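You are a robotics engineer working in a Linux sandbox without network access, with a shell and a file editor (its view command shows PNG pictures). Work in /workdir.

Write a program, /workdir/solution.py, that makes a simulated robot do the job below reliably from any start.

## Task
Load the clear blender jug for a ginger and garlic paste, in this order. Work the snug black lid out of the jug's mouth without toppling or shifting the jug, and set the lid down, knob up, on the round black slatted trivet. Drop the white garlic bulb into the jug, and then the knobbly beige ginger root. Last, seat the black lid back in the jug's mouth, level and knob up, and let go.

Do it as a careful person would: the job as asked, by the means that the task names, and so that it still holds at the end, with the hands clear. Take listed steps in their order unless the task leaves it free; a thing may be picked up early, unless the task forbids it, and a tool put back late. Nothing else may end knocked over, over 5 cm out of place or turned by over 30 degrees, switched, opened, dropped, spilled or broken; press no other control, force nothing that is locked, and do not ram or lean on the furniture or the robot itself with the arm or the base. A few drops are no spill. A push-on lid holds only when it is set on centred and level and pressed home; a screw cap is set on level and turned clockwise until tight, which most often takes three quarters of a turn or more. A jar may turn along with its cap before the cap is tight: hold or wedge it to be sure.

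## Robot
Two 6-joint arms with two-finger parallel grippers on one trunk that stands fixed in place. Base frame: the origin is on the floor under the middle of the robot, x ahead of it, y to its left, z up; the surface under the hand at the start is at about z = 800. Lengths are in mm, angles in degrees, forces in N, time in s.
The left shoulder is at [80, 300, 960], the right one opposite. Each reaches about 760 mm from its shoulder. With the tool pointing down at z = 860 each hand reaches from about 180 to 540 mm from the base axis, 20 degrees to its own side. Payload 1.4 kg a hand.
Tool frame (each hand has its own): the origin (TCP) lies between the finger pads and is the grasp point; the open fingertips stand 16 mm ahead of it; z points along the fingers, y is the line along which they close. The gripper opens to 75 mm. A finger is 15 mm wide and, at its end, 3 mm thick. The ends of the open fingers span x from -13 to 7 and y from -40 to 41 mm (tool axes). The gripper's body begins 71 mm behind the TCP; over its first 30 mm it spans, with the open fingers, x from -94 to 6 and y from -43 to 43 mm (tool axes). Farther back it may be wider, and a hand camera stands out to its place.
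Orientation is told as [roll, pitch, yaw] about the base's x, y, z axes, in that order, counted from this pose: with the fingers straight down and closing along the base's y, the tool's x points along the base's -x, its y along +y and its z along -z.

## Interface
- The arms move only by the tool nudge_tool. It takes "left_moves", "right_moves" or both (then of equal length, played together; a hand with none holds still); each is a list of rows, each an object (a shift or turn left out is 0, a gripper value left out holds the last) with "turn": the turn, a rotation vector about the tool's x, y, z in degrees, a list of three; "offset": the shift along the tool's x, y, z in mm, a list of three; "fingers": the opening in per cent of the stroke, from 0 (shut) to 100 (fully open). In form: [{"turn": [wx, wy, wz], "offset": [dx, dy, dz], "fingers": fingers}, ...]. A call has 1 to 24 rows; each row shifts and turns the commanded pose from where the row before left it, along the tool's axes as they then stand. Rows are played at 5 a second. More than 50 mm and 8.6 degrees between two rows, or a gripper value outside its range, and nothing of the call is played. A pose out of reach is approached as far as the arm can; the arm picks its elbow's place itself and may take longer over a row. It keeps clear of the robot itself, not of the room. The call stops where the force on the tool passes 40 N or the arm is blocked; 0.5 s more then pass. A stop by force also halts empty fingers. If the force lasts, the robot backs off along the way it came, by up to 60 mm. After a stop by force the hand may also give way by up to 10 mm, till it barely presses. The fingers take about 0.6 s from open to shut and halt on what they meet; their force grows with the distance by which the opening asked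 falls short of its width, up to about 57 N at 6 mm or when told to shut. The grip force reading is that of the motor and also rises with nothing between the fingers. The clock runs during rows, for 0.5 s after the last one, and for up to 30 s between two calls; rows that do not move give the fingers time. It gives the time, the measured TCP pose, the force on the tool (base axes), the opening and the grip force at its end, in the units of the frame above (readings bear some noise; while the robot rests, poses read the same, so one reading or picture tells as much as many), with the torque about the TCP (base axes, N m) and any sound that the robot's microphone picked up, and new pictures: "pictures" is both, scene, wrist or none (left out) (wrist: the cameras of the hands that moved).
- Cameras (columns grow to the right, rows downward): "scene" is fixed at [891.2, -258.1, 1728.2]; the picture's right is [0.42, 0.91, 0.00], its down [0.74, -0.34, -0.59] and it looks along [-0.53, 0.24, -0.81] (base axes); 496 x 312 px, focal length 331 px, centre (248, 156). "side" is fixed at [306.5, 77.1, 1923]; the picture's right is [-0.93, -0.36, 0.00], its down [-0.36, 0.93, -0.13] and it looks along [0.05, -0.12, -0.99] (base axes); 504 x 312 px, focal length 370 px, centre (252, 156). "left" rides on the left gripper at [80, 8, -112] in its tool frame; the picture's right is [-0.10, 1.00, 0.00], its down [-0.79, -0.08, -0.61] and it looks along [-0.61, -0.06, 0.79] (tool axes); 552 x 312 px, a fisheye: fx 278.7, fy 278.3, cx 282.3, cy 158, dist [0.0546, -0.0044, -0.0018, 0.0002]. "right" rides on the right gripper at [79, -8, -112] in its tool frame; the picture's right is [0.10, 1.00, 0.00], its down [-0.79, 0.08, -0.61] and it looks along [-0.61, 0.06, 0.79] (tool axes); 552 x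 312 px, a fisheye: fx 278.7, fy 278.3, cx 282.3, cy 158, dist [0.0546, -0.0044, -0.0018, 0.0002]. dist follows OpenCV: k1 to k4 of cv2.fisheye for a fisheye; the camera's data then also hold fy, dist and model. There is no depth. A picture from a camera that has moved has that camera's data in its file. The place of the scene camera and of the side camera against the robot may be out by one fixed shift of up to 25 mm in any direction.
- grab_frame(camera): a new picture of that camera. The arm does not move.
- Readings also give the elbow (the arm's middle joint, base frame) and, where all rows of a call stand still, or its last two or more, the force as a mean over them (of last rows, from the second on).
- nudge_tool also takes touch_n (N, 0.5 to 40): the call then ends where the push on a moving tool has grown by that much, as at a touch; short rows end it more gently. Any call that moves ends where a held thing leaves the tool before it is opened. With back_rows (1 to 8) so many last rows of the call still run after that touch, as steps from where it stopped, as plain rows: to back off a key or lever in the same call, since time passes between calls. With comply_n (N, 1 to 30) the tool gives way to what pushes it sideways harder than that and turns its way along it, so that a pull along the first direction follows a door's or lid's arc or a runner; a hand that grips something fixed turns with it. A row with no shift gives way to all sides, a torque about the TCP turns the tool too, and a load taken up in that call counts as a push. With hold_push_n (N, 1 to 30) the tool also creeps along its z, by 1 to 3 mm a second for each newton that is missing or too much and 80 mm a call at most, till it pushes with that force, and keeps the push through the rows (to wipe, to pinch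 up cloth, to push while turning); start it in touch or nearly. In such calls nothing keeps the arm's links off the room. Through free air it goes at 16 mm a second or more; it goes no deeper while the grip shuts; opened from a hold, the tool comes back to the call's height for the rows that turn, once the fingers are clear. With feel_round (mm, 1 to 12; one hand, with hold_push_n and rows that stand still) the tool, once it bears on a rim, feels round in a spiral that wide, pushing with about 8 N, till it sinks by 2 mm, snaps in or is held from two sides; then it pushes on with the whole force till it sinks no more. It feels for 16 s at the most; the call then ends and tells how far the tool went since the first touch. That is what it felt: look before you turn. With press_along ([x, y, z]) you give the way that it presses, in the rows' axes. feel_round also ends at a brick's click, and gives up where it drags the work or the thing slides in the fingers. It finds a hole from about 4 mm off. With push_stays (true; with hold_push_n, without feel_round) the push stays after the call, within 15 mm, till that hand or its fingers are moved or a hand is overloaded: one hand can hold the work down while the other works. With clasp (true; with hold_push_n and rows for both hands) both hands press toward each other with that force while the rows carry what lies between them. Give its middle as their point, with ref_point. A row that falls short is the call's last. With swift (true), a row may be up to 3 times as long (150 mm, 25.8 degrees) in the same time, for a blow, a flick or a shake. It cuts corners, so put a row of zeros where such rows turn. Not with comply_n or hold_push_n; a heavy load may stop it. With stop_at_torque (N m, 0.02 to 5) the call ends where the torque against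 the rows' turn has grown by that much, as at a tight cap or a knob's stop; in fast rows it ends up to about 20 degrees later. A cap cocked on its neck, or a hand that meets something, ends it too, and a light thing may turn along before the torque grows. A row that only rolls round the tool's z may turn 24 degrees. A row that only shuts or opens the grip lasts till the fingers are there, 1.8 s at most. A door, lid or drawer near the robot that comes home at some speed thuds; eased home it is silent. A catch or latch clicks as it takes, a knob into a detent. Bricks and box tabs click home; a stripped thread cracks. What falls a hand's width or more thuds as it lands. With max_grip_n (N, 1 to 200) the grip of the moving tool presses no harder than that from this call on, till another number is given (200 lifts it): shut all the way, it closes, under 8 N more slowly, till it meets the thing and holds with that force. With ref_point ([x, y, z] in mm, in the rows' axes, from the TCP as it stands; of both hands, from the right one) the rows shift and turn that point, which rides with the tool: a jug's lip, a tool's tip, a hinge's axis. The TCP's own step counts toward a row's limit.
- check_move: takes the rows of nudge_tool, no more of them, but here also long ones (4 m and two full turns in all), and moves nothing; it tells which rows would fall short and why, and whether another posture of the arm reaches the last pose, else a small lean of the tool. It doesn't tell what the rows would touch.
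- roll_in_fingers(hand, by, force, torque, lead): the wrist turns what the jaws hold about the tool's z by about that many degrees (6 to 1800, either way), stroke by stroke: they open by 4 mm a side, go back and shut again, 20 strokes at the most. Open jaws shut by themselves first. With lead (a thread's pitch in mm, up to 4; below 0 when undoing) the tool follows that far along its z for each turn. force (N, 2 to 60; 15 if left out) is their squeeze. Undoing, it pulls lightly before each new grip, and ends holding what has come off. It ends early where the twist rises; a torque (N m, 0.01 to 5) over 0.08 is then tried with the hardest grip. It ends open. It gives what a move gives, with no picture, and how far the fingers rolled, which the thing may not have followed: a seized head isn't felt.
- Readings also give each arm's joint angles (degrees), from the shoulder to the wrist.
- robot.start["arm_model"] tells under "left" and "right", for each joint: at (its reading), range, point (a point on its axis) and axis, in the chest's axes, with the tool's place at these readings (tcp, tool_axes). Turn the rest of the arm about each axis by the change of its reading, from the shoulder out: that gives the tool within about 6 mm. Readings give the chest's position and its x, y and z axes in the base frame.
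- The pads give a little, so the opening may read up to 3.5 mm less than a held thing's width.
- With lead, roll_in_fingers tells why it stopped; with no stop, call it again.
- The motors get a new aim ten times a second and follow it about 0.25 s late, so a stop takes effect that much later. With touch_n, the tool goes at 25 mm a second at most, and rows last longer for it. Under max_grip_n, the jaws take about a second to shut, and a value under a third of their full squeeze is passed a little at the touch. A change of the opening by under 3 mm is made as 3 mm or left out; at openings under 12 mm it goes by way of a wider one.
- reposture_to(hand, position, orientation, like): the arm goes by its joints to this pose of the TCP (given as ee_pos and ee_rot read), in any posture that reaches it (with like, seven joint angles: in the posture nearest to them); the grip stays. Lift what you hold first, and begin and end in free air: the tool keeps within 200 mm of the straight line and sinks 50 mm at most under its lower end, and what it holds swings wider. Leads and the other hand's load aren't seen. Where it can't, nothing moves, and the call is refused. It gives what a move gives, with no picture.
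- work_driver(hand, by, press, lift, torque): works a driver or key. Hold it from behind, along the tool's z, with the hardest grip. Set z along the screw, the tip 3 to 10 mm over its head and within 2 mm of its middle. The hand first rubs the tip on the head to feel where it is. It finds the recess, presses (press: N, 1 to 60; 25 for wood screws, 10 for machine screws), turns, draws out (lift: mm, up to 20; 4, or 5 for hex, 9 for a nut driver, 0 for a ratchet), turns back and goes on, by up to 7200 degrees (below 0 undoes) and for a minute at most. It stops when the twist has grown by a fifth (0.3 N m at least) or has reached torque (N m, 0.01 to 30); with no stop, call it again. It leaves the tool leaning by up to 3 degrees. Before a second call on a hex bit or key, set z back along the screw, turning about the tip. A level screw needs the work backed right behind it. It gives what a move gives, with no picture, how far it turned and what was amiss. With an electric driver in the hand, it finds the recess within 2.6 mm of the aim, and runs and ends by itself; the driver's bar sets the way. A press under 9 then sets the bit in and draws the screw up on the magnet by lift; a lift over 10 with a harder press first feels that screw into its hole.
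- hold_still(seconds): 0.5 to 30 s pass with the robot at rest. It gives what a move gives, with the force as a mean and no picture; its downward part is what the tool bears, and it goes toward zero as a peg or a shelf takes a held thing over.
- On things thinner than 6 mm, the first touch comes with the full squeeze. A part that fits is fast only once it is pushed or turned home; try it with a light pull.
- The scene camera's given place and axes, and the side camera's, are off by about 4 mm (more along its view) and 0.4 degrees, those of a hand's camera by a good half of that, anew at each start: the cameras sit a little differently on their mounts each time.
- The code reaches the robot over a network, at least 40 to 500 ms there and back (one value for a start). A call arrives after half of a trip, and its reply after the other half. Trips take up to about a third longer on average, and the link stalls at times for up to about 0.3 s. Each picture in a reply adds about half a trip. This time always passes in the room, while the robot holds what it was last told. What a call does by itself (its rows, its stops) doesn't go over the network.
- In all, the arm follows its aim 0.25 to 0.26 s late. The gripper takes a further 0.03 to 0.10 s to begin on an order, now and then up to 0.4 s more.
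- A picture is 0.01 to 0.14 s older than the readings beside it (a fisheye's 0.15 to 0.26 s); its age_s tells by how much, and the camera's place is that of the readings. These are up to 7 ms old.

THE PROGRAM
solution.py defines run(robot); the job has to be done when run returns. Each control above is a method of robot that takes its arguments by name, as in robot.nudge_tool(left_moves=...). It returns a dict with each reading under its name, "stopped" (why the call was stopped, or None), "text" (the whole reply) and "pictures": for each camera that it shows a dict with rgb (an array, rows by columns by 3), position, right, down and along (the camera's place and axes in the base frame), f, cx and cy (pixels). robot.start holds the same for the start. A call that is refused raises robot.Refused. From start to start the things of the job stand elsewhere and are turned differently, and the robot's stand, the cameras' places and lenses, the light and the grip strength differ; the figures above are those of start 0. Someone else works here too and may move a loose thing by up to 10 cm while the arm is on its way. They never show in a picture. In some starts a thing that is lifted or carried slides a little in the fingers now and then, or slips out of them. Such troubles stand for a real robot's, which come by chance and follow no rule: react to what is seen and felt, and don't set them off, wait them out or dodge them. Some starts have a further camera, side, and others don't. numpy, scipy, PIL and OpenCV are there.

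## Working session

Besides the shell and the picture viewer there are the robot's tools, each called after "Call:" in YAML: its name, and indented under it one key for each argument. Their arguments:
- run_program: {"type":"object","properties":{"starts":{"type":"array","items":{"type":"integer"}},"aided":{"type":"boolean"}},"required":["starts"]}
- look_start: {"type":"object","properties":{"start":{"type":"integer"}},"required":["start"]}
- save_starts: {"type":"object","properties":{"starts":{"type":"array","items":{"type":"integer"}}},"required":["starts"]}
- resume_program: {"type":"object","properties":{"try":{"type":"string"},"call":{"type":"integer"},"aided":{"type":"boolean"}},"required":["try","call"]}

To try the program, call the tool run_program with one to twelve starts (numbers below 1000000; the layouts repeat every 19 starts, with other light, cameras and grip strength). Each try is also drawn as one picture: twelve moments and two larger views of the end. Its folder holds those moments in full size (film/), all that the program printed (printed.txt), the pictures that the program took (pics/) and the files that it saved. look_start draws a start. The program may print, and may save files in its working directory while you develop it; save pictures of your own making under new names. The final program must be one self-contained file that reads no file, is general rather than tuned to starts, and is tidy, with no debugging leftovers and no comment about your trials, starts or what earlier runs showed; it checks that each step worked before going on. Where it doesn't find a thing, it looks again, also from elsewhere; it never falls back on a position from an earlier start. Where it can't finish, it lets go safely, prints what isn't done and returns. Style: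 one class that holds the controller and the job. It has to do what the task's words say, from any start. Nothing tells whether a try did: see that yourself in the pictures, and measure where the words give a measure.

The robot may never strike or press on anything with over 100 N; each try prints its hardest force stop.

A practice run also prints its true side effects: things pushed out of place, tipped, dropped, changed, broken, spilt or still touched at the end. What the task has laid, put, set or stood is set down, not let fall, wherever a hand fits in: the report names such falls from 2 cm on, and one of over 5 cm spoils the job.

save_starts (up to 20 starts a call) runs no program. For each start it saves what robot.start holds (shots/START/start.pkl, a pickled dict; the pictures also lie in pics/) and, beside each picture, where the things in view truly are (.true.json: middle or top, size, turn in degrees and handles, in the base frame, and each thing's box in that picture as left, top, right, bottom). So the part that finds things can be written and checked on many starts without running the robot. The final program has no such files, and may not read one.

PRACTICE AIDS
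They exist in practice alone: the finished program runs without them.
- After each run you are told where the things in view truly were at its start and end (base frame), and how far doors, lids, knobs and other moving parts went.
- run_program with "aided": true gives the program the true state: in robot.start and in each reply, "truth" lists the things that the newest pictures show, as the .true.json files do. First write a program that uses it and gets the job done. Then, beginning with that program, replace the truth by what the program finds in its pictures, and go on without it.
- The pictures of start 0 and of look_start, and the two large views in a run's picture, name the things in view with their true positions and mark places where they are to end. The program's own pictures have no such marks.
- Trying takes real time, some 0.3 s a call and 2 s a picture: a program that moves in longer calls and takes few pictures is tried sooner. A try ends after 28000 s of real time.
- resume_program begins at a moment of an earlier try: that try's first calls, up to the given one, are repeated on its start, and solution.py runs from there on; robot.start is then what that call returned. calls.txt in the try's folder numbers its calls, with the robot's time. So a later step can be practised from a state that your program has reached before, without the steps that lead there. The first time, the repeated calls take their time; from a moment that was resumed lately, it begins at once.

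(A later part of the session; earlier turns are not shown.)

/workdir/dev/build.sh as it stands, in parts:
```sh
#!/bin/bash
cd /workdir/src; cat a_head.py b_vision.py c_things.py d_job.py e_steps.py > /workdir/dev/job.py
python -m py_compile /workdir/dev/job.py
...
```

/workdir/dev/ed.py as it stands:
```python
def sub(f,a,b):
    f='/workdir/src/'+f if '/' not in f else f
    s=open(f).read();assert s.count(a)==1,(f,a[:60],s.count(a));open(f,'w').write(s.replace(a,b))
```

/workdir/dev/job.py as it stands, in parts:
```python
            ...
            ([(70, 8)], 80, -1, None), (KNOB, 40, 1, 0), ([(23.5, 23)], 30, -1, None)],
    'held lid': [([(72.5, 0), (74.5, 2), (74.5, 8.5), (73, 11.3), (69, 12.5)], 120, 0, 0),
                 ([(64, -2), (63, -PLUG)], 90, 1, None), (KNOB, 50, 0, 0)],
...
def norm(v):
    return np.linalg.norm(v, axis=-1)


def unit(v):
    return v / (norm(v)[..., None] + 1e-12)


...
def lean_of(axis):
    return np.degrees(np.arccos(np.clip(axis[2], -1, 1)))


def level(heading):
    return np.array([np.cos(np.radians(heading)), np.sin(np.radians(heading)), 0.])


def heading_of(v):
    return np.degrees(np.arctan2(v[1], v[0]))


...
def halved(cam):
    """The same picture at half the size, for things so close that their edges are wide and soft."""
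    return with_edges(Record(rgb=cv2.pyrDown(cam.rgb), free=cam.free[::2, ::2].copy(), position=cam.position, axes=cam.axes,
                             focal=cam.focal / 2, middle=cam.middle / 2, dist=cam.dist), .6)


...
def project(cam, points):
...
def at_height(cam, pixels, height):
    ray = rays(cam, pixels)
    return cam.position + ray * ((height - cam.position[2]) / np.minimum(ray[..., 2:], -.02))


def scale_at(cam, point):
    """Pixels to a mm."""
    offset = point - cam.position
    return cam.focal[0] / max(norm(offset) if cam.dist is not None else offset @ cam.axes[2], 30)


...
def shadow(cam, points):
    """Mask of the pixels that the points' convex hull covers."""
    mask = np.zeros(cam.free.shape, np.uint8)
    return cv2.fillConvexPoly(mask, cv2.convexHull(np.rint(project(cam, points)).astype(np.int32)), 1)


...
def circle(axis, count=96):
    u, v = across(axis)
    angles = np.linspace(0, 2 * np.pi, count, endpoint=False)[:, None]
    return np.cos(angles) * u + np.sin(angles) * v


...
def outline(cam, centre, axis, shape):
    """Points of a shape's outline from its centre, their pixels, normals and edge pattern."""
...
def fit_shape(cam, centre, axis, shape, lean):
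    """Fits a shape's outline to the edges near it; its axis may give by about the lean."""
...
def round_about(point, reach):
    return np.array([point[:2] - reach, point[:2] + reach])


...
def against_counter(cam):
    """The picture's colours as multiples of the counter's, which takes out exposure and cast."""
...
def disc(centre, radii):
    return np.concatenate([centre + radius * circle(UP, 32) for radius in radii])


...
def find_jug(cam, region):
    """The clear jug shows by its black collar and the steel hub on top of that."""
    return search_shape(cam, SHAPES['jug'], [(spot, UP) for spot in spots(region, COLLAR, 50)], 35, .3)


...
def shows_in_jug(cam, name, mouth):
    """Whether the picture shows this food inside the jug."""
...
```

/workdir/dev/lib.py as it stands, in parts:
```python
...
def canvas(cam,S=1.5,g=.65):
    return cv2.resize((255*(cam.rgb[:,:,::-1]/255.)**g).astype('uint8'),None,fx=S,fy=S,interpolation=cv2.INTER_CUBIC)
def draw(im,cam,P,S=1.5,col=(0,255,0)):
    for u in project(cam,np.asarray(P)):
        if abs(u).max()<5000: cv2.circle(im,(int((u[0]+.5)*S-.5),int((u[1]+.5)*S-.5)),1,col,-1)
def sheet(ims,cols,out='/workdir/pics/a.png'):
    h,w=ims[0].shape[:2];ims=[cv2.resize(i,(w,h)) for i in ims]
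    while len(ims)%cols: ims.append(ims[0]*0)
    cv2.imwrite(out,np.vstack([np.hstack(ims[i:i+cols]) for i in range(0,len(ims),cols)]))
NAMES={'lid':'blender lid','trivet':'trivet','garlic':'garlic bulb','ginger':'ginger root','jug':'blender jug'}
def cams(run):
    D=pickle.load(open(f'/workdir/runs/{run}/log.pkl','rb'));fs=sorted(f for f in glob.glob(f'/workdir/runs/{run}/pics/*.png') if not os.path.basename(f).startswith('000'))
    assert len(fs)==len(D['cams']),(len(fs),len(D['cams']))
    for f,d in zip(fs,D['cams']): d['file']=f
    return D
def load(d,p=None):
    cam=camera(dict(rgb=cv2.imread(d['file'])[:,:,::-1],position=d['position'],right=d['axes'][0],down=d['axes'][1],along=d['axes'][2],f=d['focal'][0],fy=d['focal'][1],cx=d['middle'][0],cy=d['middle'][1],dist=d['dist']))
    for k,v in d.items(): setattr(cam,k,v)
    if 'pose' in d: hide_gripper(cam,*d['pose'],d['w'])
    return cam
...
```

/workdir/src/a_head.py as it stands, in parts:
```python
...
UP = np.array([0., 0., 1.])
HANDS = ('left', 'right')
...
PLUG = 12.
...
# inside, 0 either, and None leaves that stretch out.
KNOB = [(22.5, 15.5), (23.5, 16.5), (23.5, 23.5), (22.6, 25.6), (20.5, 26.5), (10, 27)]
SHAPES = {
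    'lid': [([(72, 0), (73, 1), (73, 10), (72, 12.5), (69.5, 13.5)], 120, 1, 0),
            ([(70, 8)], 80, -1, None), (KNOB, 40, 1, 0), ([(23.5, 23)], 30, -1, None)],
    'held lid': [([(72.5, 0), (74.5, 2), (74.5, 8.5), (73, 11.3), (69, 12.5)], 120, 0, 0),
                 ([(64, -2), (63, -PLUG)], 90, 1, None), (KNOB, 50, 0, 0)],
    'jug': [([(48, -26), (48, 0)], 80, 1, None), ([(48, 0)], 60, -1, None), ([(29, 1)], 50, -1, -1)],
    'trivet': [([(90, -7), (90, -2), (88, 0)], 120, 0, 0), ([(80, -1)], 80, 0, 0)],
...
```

```bash
cd /workdir/dev; cat > h4.py <<'E'
from lib import *
import re
ims=[]
for run in sys.argv[1:]:
  D=cams(run);H={}
  for l in open(f'/workdir/runs/{run}/log.txt'):
    m=re.match(r' *(\d+) .*held \[(.*?)\] ax \[(.*?)\] sc (\S+)',l)
    if m: H[int(m[1])]=(np.array(m[2].split(),float),unit(np.array(m[3].split(),float)),m[4])
  for d in D['cams']:
    if d['n'] in H and d['source'] in HANDS:
        cam=load(d);p,R=d['pose'];c,a,sc=H[d['n']]
        im=canvas(cam,1.2,.6);draw(im,cam,p+R@c+outline(cam,p+R@c,R@a,SHAPES['held lid'])[0],1.2);cv2.putText(im,'%s %d %s %s'%(run,d['n'],c,sc),(3,360),0,.6,(0,255,255));ims.append(im)
sheet(ims[:6],2)
E
python h4.py 012_start9; grep -h "held \[" ../runs/012_start9/log.txt | cut -c1-200;  awk '$1>=168 && $1<=183' ../runs/012_start9/log.txt | grep see | cut -c1-150
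```

```text
 46  66.4   held [13.3 -0.1 29.5] ax [-36.   -0.1 -44.6] sc 0.63 est-true [6.3 3.4 0.3] lean 3.2 lid:[ 527    52  1004.6]/0 jug:[ 526    51.9 1005.5]/0
 54  80.7   held [14.9  0.3 27.3] ax [-36.9   0.  -43.8] sc 0.59 est-true [-1.9 10.6 -0.7] lean 0.7 lid:[509  340  860.6]/3 jug:[ 526    51.9 1005.5]/0
184 298.0   held [11.1 -0.  30.2] ax [-36.6  -0.2 -44.1] sc 0.54 est-true [-1.  10.8 -0.4] lean 2.4 lid:[512  341  830.6]/0 jug:[ 526    51.9 1005.5]/0
194 314.1   held [10.1 -0.3 34. ] ax [-35.5  -0.1 -45. ] sc 0.62 est-true [8.6 3.6 0.3] lean 1.4 lid:[ 523    52  1031.6]/2 jug:[ 526    51.9 1005.5]/0
223 356.6   held [18.3  0.6 23.4] ax [-41.4   0.1 -39.6] sc 0.66 est-true [6.6 8.  1.3] lean 1.8 lid:[ 523    54  1004.6]/0 jug:[ 526    51.9 1005.5]/0
233 369.4   held [17.5 -0.  24.5] ax [-40.8   0.3 -40.2] sc 0.58 est-true [6.3 4.4 0.8] lean 0.5 lid:[ 526    55  1029.6]/2 jug:[ 526    51.9 1005.5]/0
171 279.3   see jug left sc 0.40 d 362 raw-true [-19.3  18.2  31.6] lean 0.0 est-true [2.7 5.9 0.2] handle -165(-164.0) 2.14/0.64
173 282.7   see lid left sc 0.46 d 305 raw-true [-5.  13.  -0.4] lean 2.5 est-true [-5.  11.   0.5] 
175 286.1   see lid left sc 0.45 d 243 raw-true [-7.  10.7  2.3] lean 0.2 est-true [-5.9 10.9  0.6] 
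177 288.8   see lid left sc 0.47 d 200 raw-true [-6.5  9.9  0.2] lean 0.2 est-true [-6.  10.7  0.6] 
179 291.5   see lid left sc 0.45 d 168 raw-true [-10.1   9.7   0.1] lean 2.7 est-true [-6.1 10.4  0.9] 
```

View /workdir/pics/a.png

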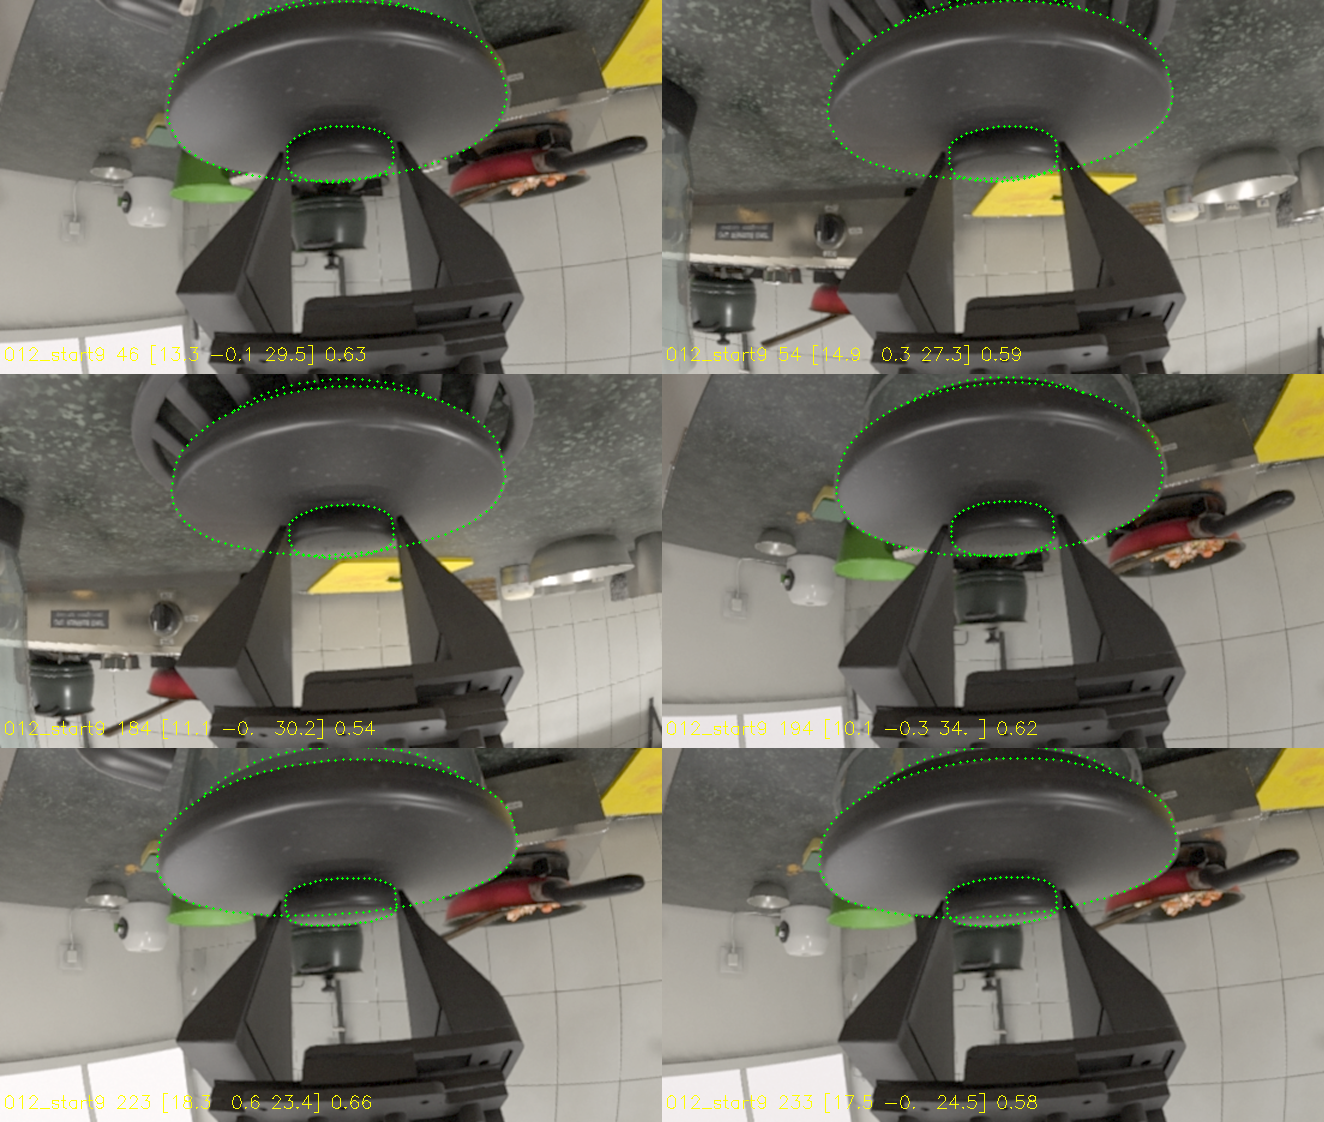

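```bash
cd /workdir/dev; cat > h5.py <<'E'
from lib import *
from scipy.optimize import least_squares
def org(T,name):
    t=T[NAMES[name]]
    if name=='lid': return np.array(t['centre'])-[0,0,7.4]
    a=np.radians(t['yaw']);return np.array(t['centre'])-25*np.array([np.cos(a),np.sin(a),0])+[0,0,102.1]
def data(pats):
  S=[]
  for run in sorted(os.path.basename(f) for p in pats for f in glob.glob(f'/workdir/runs/{p}*')):
    D=cams(run)
    for d in D['cams']:
        if d['source'] in HANDS and 47<d['w']<56 and 'jug' in d['places'] and not d.get('tag'):
            T=d['T'];lid=org(T,'lid')
            if norm(lid-org(T,'jug'))>45: continue
            j=org(T,'jug');ref=d['places']['jug']+lid-j
            S.append((load(d),ref,T[NAMES['lid']].get('tilt'),run,lid[2]<1006))
  return S
def shape(x):
    R,rb,h1,h2,rt,pr,pd,kr,kt=x
    return [([(pr,-pd),(R-rb,0),(R,rb),(R,h1),(R-.3*rt,h1+.7*(h2-h1)),(R-rt,h2)],160,1,0),([(kr-1,15.5),(kr,16.5),(kr,kt-3.5),(kr-.9,kt-1.4),(kr-3,kt-.5),(10,kt)],50,0,0)]
def ev(S,sh,pr=False):
    t=[]
    for cam,ref,tilt,run,seated in S:
        s=fit_shape(cam,ref,UP,sh,6.);p,R=cam.pose;h=level(heading_of(R[:,2]));B=np.array([h,np.cross(UP,h),UP])
        e=B@(s.centre-ref);a=np.degrees(B@s.axis)[:2]
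        t.append(s.score-.01*min(norm(e)**2,30)-.02*(min(norm(a)**2,16) if seated else min((norm(a)-tilt)**2,9)))
        if pr: print(run,cam.n,'tilt %.0f'%lean_of(-R[:,2]),'seated' if seated else 'hover ','err',e,'axis',a,tilt,'%.2f'%s.score)
    return np.mean(t)
if __name__=='__main__':
  S=data(['009','010','011','012']);print(len(S),'old',ev(S,SHAPES['held lid']))
  x=np.array([74,1.5,9,13,4.5,63,12,23.5,27]);best=ev(S,shape(x));print(best)
  for st in (1,.5,.5,.25):
    for i in range(len(x)):
        for sg in (1,-1):
            while True:
                y=x.copy();y[i]+=sg*st;v=ev(S,shape(y))
                if v>best: x,best=y,v
                else: break
    print(st,round(best,3),x.round(2).tolist(),flush=True)
  ev(S,shape(x),True)
E
time python h5.py
```

```text
27 old 0.41366894196007364
0.43157476625513985
1 0.499 [74.0, 1.5, 9.0, 13.0, 4.5, 62.0, 11.0, 25.5, 27.0]
0.5 0.552 [73.0, 1.5, 10.0, 13.0, 5.5, 62.0, 11.0, 25.0, 27.0]
0.5 0.556 [73.0, 1.5, 10.5, 13.0, 5.5, 62.0, 11.0, 25.0, 27.0]
0.25 0.556 [73.0, 1.5, 10.5, 13.0, 5.5, 62.0, 11.0, 25.0, 27.0]
009_start14 45 tilt 64 seated err [-2.  -0.6 -0.7] axis [0.4 0.5] 0 0.70
009_start14 72 tilt 64 seated err [ 1.5 -2.  -0.3] axis [0.2 0.3] 0 0.70
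009_start2 47 tilt 48 seated err [-0.8 -1.8  1.1] axis [-0.3 -0.2] 0 0.66
009_start7 45 tilt 61 seated err [-0.9 -1.4  1.1] axis [-1.6 -0.3] 0 0.56
010_start14 48 tilt 64 seated err [ 1.  -0.9  1.3] axis [-0.9 -0.3] 0 0.66
010_start2 48 tilt 48 seated err [-1.1 -2.7  1.1] axis [-0.1 -0.3] 0 0.62
010_start2 132 tilt 47 hover  err [-0.7 -0.5 -0.3] axis [ 0.9 -0.2] 1 0.60
011_start0 46 tilt 51 seated err [-1.   1.8  0.8] axis [-0.3 -0.4] 0 0.59
011_start0 148 tilt 48 hover  err [-0.6 -0.3  0.4] axis [ 0.7 -0.2] 2 0.58
011_start14 45 tilt 64 seated err [ 0.4 -2.3  1.1] axis [-0.8 -0.2] 0 0.67
011_start14 141 tilt 65 hover  err [-0.8  0.3  0.1] axis [0.6 0.5] 1 0.69
011_start18 48 tilt 52 seated err [-0.8 -2.7 -0.6] axis [0.2 0.6] 0 0.56
011_start18 162 tilt 53 hover  err [ 1.6  0.2 -0.1] axis [-0.2 -1.3] 0 0.56
011_start3 46 tilt 48 seated err [-1.1 -0.4  0.8] axis [-0.3 -0.6] 0 0.64
011_start3 135 tilt 47 hover  err [-0.2 -0.4  0.8] axis [ 0.6 -0.2] 1 0.63
011_start5 48 tilt 58 seated err [-0.  -2.8  1.7] axis [ 0.5 -0.2] 0 0.60
011_start5 147 tilt 57 hover  err [0.6 0.5 1.3] axis [ 0.5 -0.4] 1 0.30
011_start9 47 tilt 42 seated err [-0.  -0.   0.9] axis [-0.9  0. ] 0 0.62
011_start9 148 tilt 40 hover  err [ 0.7 -1.1  0.4] axis [ 1. -0.] 2 0.68
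012_start0 44 tilt 50 seated err [-1.1  0.4  0.6] axis [-0.3 -0.4] 0 0.60
012_start0 138 tilt 49 hover  err [-0.1 -1.8  1.6] axis [-0.2 -0.1] 1 0.57
012_start5 48 tilt 58 seated err [ 1.1 -2.6  1.5] axis [ 0.  -0.2] 0 0.62
012_start5 162 tilt 57 hover  err [1.5 0.3 0.7] axis [-0.5  0.2] 1 0.57
012_start9 46 tilt 42 seated err [ 0.4 -0.6  0.8] axis [-1.3 -0.1] 0 0.60
012_start9 194 tilt 40 hover  err [1.4 1.9 0.9] axis [0.4 0.2] 2 0.68
012_start9 223 tilt 48 seated err [-0.4 -0.3  1.9] axis [-0.9  0.3] 0 0.62
012_start9 233 tilt 46 hover  err [ 0.2 -2.2  1.6] axis [ 1.1 -0.2] 2 0.65
real	0m38.193s
user	0m37.341s
sys	0m0.181s
```

```bash
cd /workdir/dev; python - <<'E'
from ed import sub
sub('a_head.py',"""KNOB = [(22.5, 15.5), (23.5, 16.5), (23.5, 23.5), (22.6, 25.6), (20.5, 26.5), (10, 27)]
SHAPES = {
    'lid': [([(72, 0), (73, 1), (73, 10), (72, 12.5), (69.5, 13.5)], 120, 1, 0),
            ([(70, 8)], 80, -1, None), (KNOB, 40, 1, 0), ([(23.5, 23)], 30, -1, None)],
    'held lid': [([(72.5, 0), (74.5, 2), (74.5, 8.5), (73, 11.3), (69, 12.5)], 120, 0, 0),
                 ([(64, -2), (63, -PLUG)], 90, 1, None), (KNOB, 50, 0, 0)],
""","""BRIM = [(71.5, 0), (73, 1.5), (73, 10.5), (71.4, 12.3), (67.5, 13)]
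KNOB = [(24, 15.5), (25, 16.5), (25, 23.5), (24.1, 25.6), (22, 26.5), (10, 27)]
SHAPES = {
    'lid': [([(72, 0), (73, 1), (73, 10), (72, 12.5), (69.5, 13.5)], 120, 1, 0),
            ([(70, 8)], 80, -1, None), ([(22.5, 15.5), (23.5, 16.5), (23.5, 23.5), (22.6, 25.6), (20.5, 26.5), (10, 27)], 40, 1, 0), ([(23.5, 23)], 30, -1, None)],
    'held lid': [([(62, -11)] + BRIM, 160, 1, 0), (KNOB, 50, 0, 0)],
""")
E
cat > l3.py <<'E'
from h5 import *
def sights(pats):
  S=[]
  for run in sorted(os.path.basename(f) for p in pats for f in glob.glob(f'/workdir/runs/{p}*')):
    D=cams(run);ns={s['n'] for s in D['sight'] if s['name']=='lid'};C=D['cams']
    for i,d in enumerate(C):
        if d['source'] in HANDS and d['n'] in ns and d['w']>70 and d['T'][NAMES['lid']].get('tilt')==0:
            nx=[e for e in C[i+1:i+5] if 'lid' in e['places'] and norm(org(e['T'],'lid')-org(d['T'],'lid'))<1.5]
            if not nx: continue
            cam=load(d);ref=nx[-1]['places']['lid'];v=cam.position-ref
            if scale_at(cam,ref)>1.4: cam=halved(cam)
            S.append((cam,ref,'jug' if ref[2]>950 else 'triv',norm(v),90-lean_of(unit(v))))
  return S
V={'old':SHAPES['lid'],'sil':SHAPES['held lid'],
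 'new':[(BRIM,120,1,0),([(70,8)],80,-1,None),(KNOB,40,1,0),([(24.5,23)],30,-1,None)],
 'new2':[([(62,-11)]+BRIM,120,1,0),([(70,8)],80,-1,None),(KNOB,40,1,0),([(24.5,23)],30,-1,None)]}
if __name__=='__main__':
  S=sights(['010','011','012']);rng=np.random.default_rng(0);G={}
  for cam,ref,w,dist,el in S:
    key=(w,'el<10' if el<10 else 'el<22' if el<22 else 'el<42' if el<42 else 'high');off=rng.normal(0,1.5,3)
    for k,sh in V.items():
        s=fit_shape(cam,ref+off,UP,sh,4.);u=unit(ref-cam.position)
        G.setdefault(key,{}).setdefault(k,[]).append((s.score,(s.centre-ref)@u,lean_of(s.axis),np.degrees(s.axis@unit(u*[1,1,0]))))
  for key in sorted(G):
    for k,a in G[key].items():
        a=np.array(a);print(key,k,len(a),'score %.2f min %.2f'%(a[:,0].mean(),a[:,0].min()),'range %.1f+-%.1f'%(a[:,1].mean(),a[:,1].std()),'pitch %.1f+-%.1f'%(a[:,3].mean(),a[:,3].std()))
E
python l3.py
```

```text
('jug', 'el<10') old 4 score 0.61 min 0.54 range -0.7+-0.7 pitch 0.2+-0.7
('jug', 'el<10') sil 4 score 0.62 min 0.61 range -0.5+-1.3 pitch -0.2+-0.2
('jug', 'el<10') new 4 score 0.60 min 0.54 range 0.7+-2.5 pitch 0.0+-0.4
('jug', 'el<10') new2 4 score 0.58 min 0.50 range -3.3+-2.5 pitch 0.9+-0.9
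('jug', 'el<22') old 30 score 0.67 min 0.43 range -0.3+-4.2 pitch -0.0+-0.7
('jug', 'el<22') sil 30 score 0.60 min 0.36 range -1.0+-5.7 pitch -0.4+-1.4
('jug', 'el<22') new 30 score 0.65 min 0.44 range -1.7+-4.0 pitch -0.2+-0.6
('jug', 'el<22') new2 30 score 0.60 min 0.30 range -2.6+-5.9 pitch -0.1+-0.8
('jug', 'el<42') old 52 score 0.56 min 0.15 range -1.2+-5.5 pitch 0.2+-1.5
('jug', 'el<42') sil 52 score 0.49 min 0.17 range -2.2+-7.2 pitch 0.4+-1.8
('jug', 'el<42') new 52 score 0.53 min 0.17 range -3.1+-4.5 pitch 0.2+-1.4
('jug', 'el<42') new2 52 score 0.52 min 0.15 range -1.2+-4.9 pitch 0.1+-1.6
('triv', 'el<10') old 8 score 0.47 min 0.33 range 1.5+-3.4 pitch 1.0+-0.7
('triv', 'el<10') sil 8 score 0.51 min 0.44 range -0.5+-3.1 pitch 0.7+-0.9
('triv', 'el<10') new 8 score 0.48 min 0.31 range 1.1+-2.8 pitch 1.1+-0.7
('triv', 'el<10') new2 8 score 0.53 min 0.39 range -1.9+-2.6 pitch 1.2+-0.7
('triv', 'el<22') old 25 score 0.50 min 0.34 range 0.1+-1.1 pitch 0.3+-1.3
('triv', 'el<22') sil 25 score 0.46 min 0.36 range 0.8+-1.7 pitch -0.5+-1.5
('triv', 'el<22') new 25 score 0.47 min 0.31 range -0.2+-1.1 pitch 0.0+-1.3
('triv', 'el<22') new2 25 score 0.52 min 0.32 range -0.5+-0.9 pitch 0.0+-1.3
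('triv', 'el<42') old 12 score 0.47 min 0.32 range 0.0+-2.1 pitch 0.2+-0.4
('triv', 'el<42') sil 12 score 0.42 min 0.30 range -0.1+-2.1 pitch -0.3+-1.0
('triv', 'el<42') new 12 score 0.44 min 0.31 range -1.2+-3.0 pitch -0.0+-0.9
('triv', 'el<42') new2 12 score 0.47 min 0.23 range -2.3+-2.2 pitch 0.3+-0.6
('triv', 'high') old 12 score 0.44 min 0.17 range -3.1+-2.6 pitch 1.0+-1.4
('triv', 'high') sil 12 score 0.38 min 0.19 range -1.5+-3.7 pitch 1.4+-1.7
('triv', 'high') new 12 score 0.42 min 0.18 range -3.9+-3.8 pitch 1.5+-1.2
('triv', 'high') new2 12 score 0.42 min 0.19 range -3.9+-3.8 pitch 1.5+-1.2
```

```bash
cd /workdir/dev; cat > j4.py <<'E'
from h5 import *
def jugviews(pats):
  S=[]
  for run in sorted(os.path.basename(f) for p in pats for f in glob.glob(f'/workdir/runs/{p}*')):
    D=cams(run)
    for d in D['cams']:
        if d['source'] in HANDS and 'jug' in d['places'] and d['w']>70:
            j=d['places']['jug'];b=np.r_[j[:2],COLLAR+30];v=b-d['position']
            if abs(norm(v)-380)<70 and 10<np.degrees(np.arccos(unit(v)@d['axes'][2]))<18 and abs(unit(v)@d['axes'][0])<.13 and norm(org(d['T'],'lid')-org(d['T'],'jug'))>100:
                T=d['T'];ins=[k for k in('garlic','ginger') if norm(np.array(T[NAMES[k]]['centre'])[:2]-j[:2])<70]
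                S.append((run,load(d),j,ins))
  return S
if __name__=='__main__':
  ims=[]
  S=jugviews(sys.argv[1:]);print(len(S))
  for run,cam,j,ins in S[:18]:
    s=max(find_jug(cam,round_about(j,10)),key=lambda s:s.score)
    im=canvas(cam,3,.7);c=np.r_[j[:2],COLLAR]
    draw(im,cam,c+outline(cam,c,UP,SHAPES['jug'])[0][::2],3);draw(im,cam,disc(j,[68]),3,(0,255,255))
    u=(project(cam,np.r_[j[:2],930])+.5)*3;im=cv2.resize(cv2.getRectSubPix(im,(600,800),(float(u[0]),float(u[1]))),(330,440),interpolation=cv2.INTER_AREA)
    cv2.putText(im,'%s %d %.2f g%d r%d'%(run,cam.n,s.score,shows_in_jug(cam,'garlic',j),shows_in_jug(cam,'ginger',j)),(3,430),0,.5,(0,255,255));ims.append(im)
  sheet(ims,6)
E
python j4.py 011_start18 012_start9 011_start14 012_start0
```

```text
16
```

View /workdir/pics/a.png

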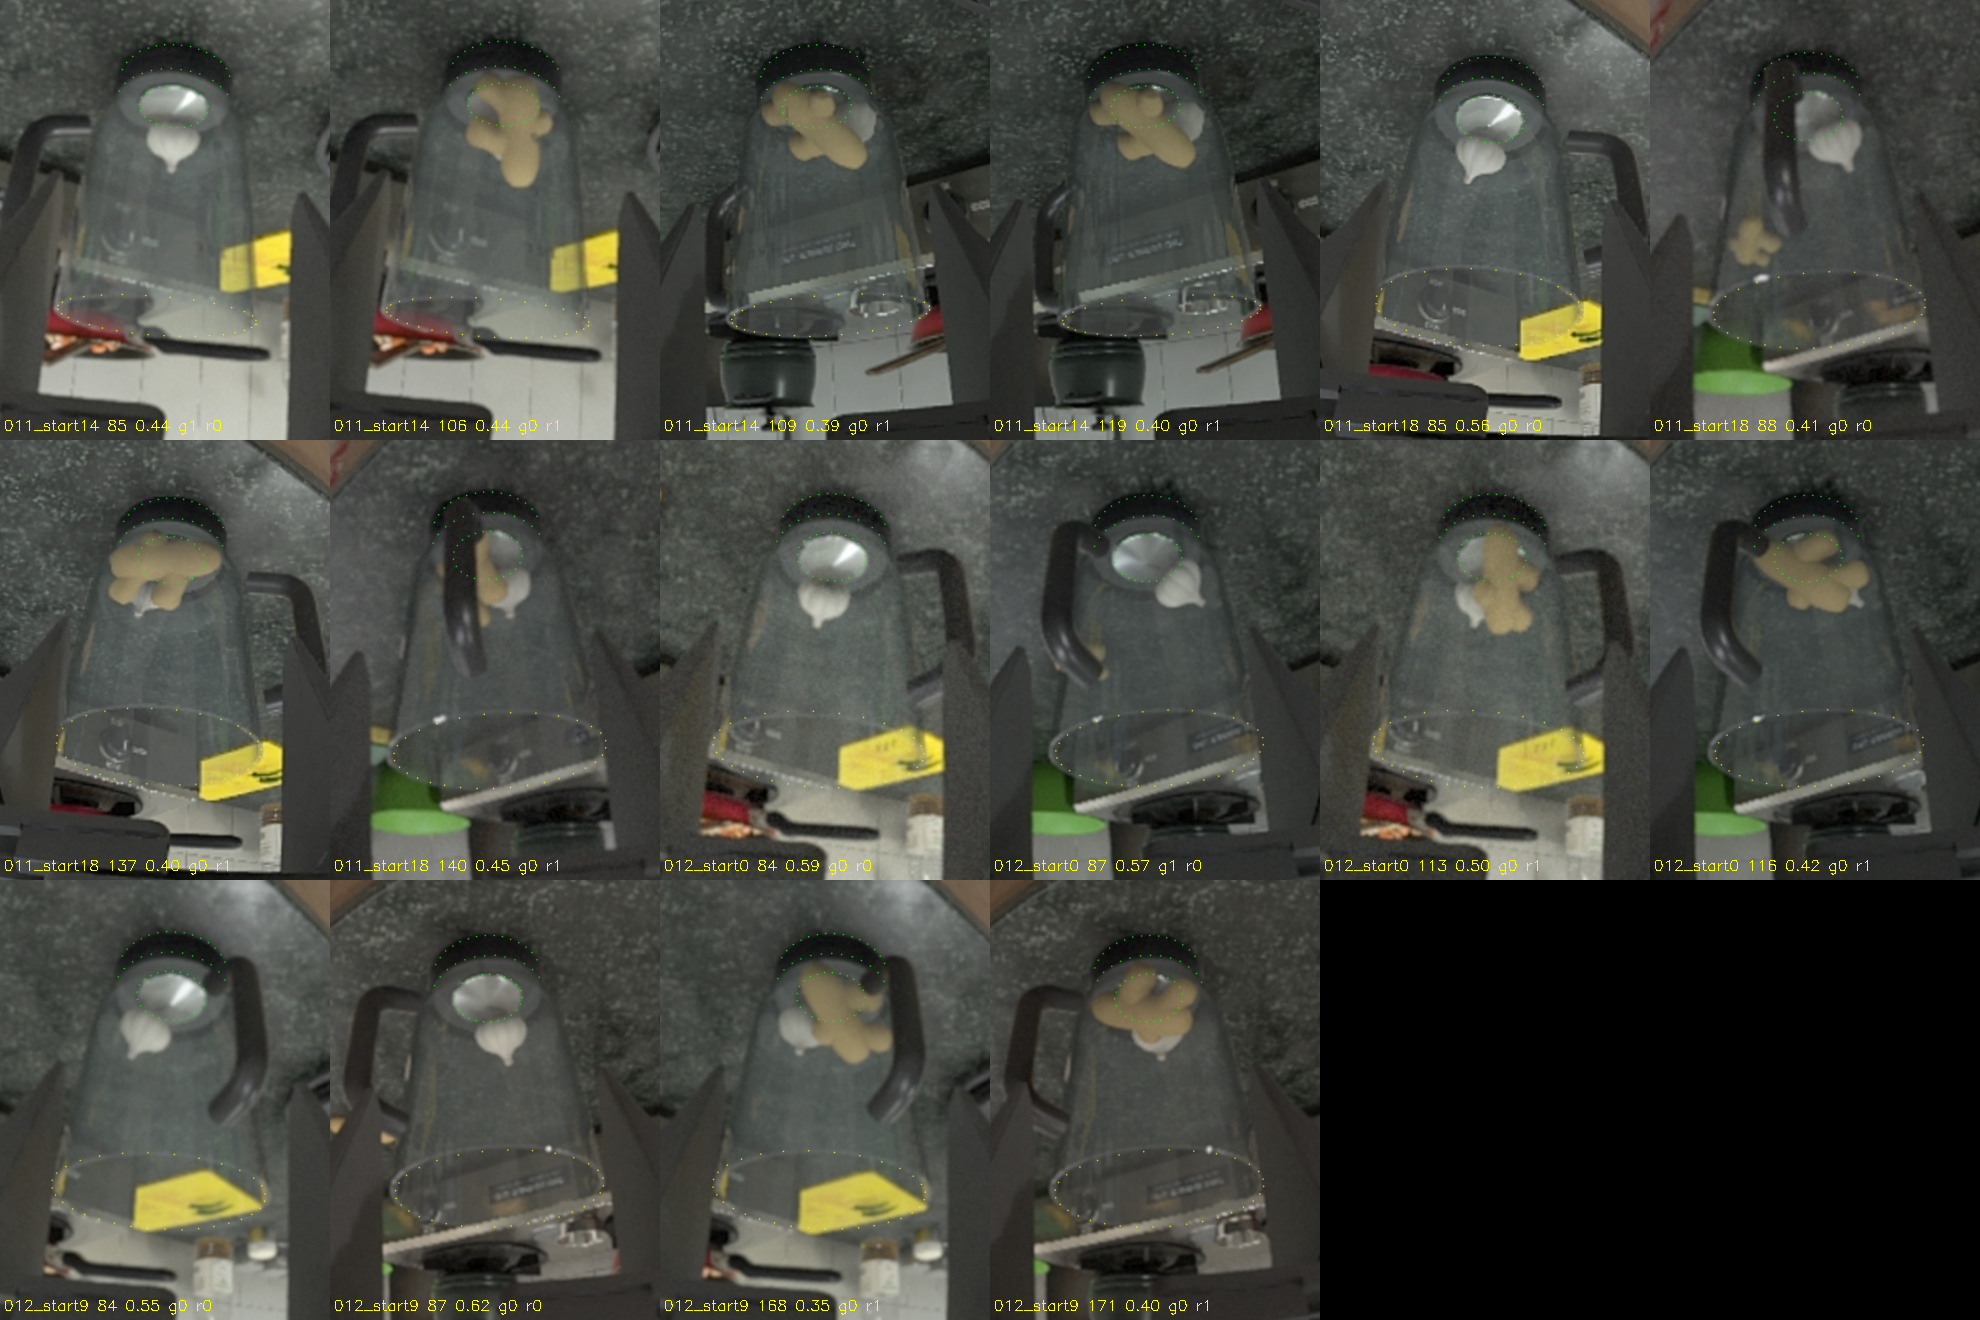

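```bash
cd /workdir/dev; cat > j5.py <<'E'
from j4 import *
W=[(cam,j) for run,cam,j,ins in jugviews(['010','011','012'])]
F=[]
for run in sorted(os.path.basename(f) for p in ['010','011','012'] for f in glob.glob(f'/workdir/runs/{p}*')):
    D=cams(run);ns={s['n'] for s in D['sight'] if s['name']=='jug'}
    F+=[(load(d),d['places']['jug']) for d in D['cams'] if d['source'] not in HANDS and d['n'] in ns and 'jug' in d['places']]
print(len(W),len(F))
def sh(x,rim):
    r0,r1,h1,hr,hh,rr,rh=x
    return [([(r0,-26),(r1,h1)],80,1,None),([(r1,h1)],60,-1,None),([(hr,hh)],50,-1,-1)]+([([(rr,rh)],rim,0,0)] if rim else [])
def ev(S,shape,pr=False):
    E=[];rng=np.random.default_rng(1)
    for cam,j in S:
        c=np.r_[j[:2],COLLAR];s=fit_shape(cam,c+rng.normal(0,1.5,3),UP,shape,.3);u=unit((c-cam.position)*[1,1,0])
        g=at_height(cam,project(cam,s.centre),COLLAR)-c
        E.append((s.score,g@u,g@np.cross(UP,u),(s.centre-c)@unit(c-cam.position)))
    E=np.array(E)
    if pr: print('score %.2f min %.2f'%(E[:,0].mean(),E[:,0].min()),'radial,lateral,range',E[:,1:].mean(0),'sd',E[:,1:].std(0))
    return E[:,0].mean()-.01*np.minimum(E[:,1]**2,25).mean()-.0003*np.minimum(E[:,3]**2,400).mean()
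for rim in (0,80):
    x=np.array([48,48,0,29,1,67,179.]);f=lambda x:ev(W,sh(x,rim))+.5*ev(F,sh(x,rim));best=f(x);ev(W,sh(x,rim),True);ev(F,sh(x,rim),True)
    for st in (2,1,.5):
        for i in range(7 if rim else 5):
            for sg in (1,-1):
                while True:
                    y=x.copy();y[i]+=sg*st;v=f(y)
                    if v>best: x,best=y,v
                    else: break
    print(rim,round(best,3),x.tolist());ev(W,sh(x,rim),True);ev(F,sh(x,rim),True)
E
time python j5.py
cat > j6.py <<'E'
from j4 import *
for run,cam,j,ins in jugviews(['010','011','012']):
    fl=np.r_[j[:2],COLLAR];t=against_counter(cam);white=(t.min(2)>1.5)&(np.abs(np.log(t[...,0]/t[...,2])-.1)<.2)
    m=shadow(cam,np.vstack([disc(fl,[48]),disc(fl+45*UP,[54])]))*(1-shadow(cam,disc(fl+2*UP,[33])))*cam.free
    g=np.array(cam.T['garlic bulb']['centre'])+j-org(cam.T,'jug');gm=shadow(cam,g+30*circle(unit(g-cam.position)))
    print(run[4:],len(ins),int((white*m).sum()/scale_at(cam,fl)**2),int((white*m*(1-gm)).sum()/scale_at(cam,fl)**2),end=' | ')
E
python j6.py
```

```text
38 32
score 0.48 min 0.35 radial,lateral,range [  1.7  -0.4 -12.2] sd [ 1.7  1.6 10. ]
score 0.73 min 0.48 radial,lateral,range [ 0.7 -0.1 -8.1] sd [1.3 1.1 3.6]
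0 0.997 [50.5, 47.5, 2.0, 29.5, 2.5, 67.0, 179.0]
score 0.64 min 0.47 radial,lateral,range [-0.  -0.5  1.7] sd [1.5 1.4 2.9]
score 0.77 min 0.51 radial,lateral,range [0.5 0.1 1.9] sd [0.9 1.1 1.9]
score 0.47 min 0.34 radial,lateral,range [ 0.3 -0.8 -2.9] sd [1.9 1.8 3. ]
score 0.58 min 0.41 radial,lateral,range [ 0.5 -0.1 -4.1] sd [1.6 1.1 7.1]
80 0.858 [50.0, 46.5, 1.0, 29.0, 2.0, 69.0, 180.0]
score 0.59 min 0.47 radial,lateral,range [ 0.1 -0.5 -2. ] sd [1.4 1.4 2. ]
score 0.62 min 0.43 radial,lateral,range [-0.1  0.2  1.3] sd [1.2 1.  7.5]
start14 1 1006 0 | start2 1 1085 0 | start2 2 845 0 | start2 2 425 0 | start0 1 1186 0 | start0 1 1118 0 | start0 2 406 0 | start0 2 913 0 | start14 1 1057 0 | start14 2 17 0 | start14 2 356 0 | start14 2 371 0 | start18 1 1090 0 | start18 1 1063 18 | start18 2 356 0 | start18 2 672 14 | start3 1 1195 28 | start3 1 1109 0 | start3 2 1042 0 | start3 2 728 0 | start5 1 1013 0 | start5 2 282 0 | start5 2 751 0 | start9 1 1225 0 | start9 2 1215 0 | start9 2 1044 0 | start0 1 1162 0 | start0 1 1136 0 | start0 2 613 0 | start0 2 150 0 | start5 1 904 0 | start5 2 801 0 | start5 2 432 0 | start5 2 398 0 | start9 1 1278 0 | start9 1 1125 0 | start9 2 915 2 | start9 2 504 0 | 
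real	1m35.898s
user	1m33.456s
sys	0m0.230s
```

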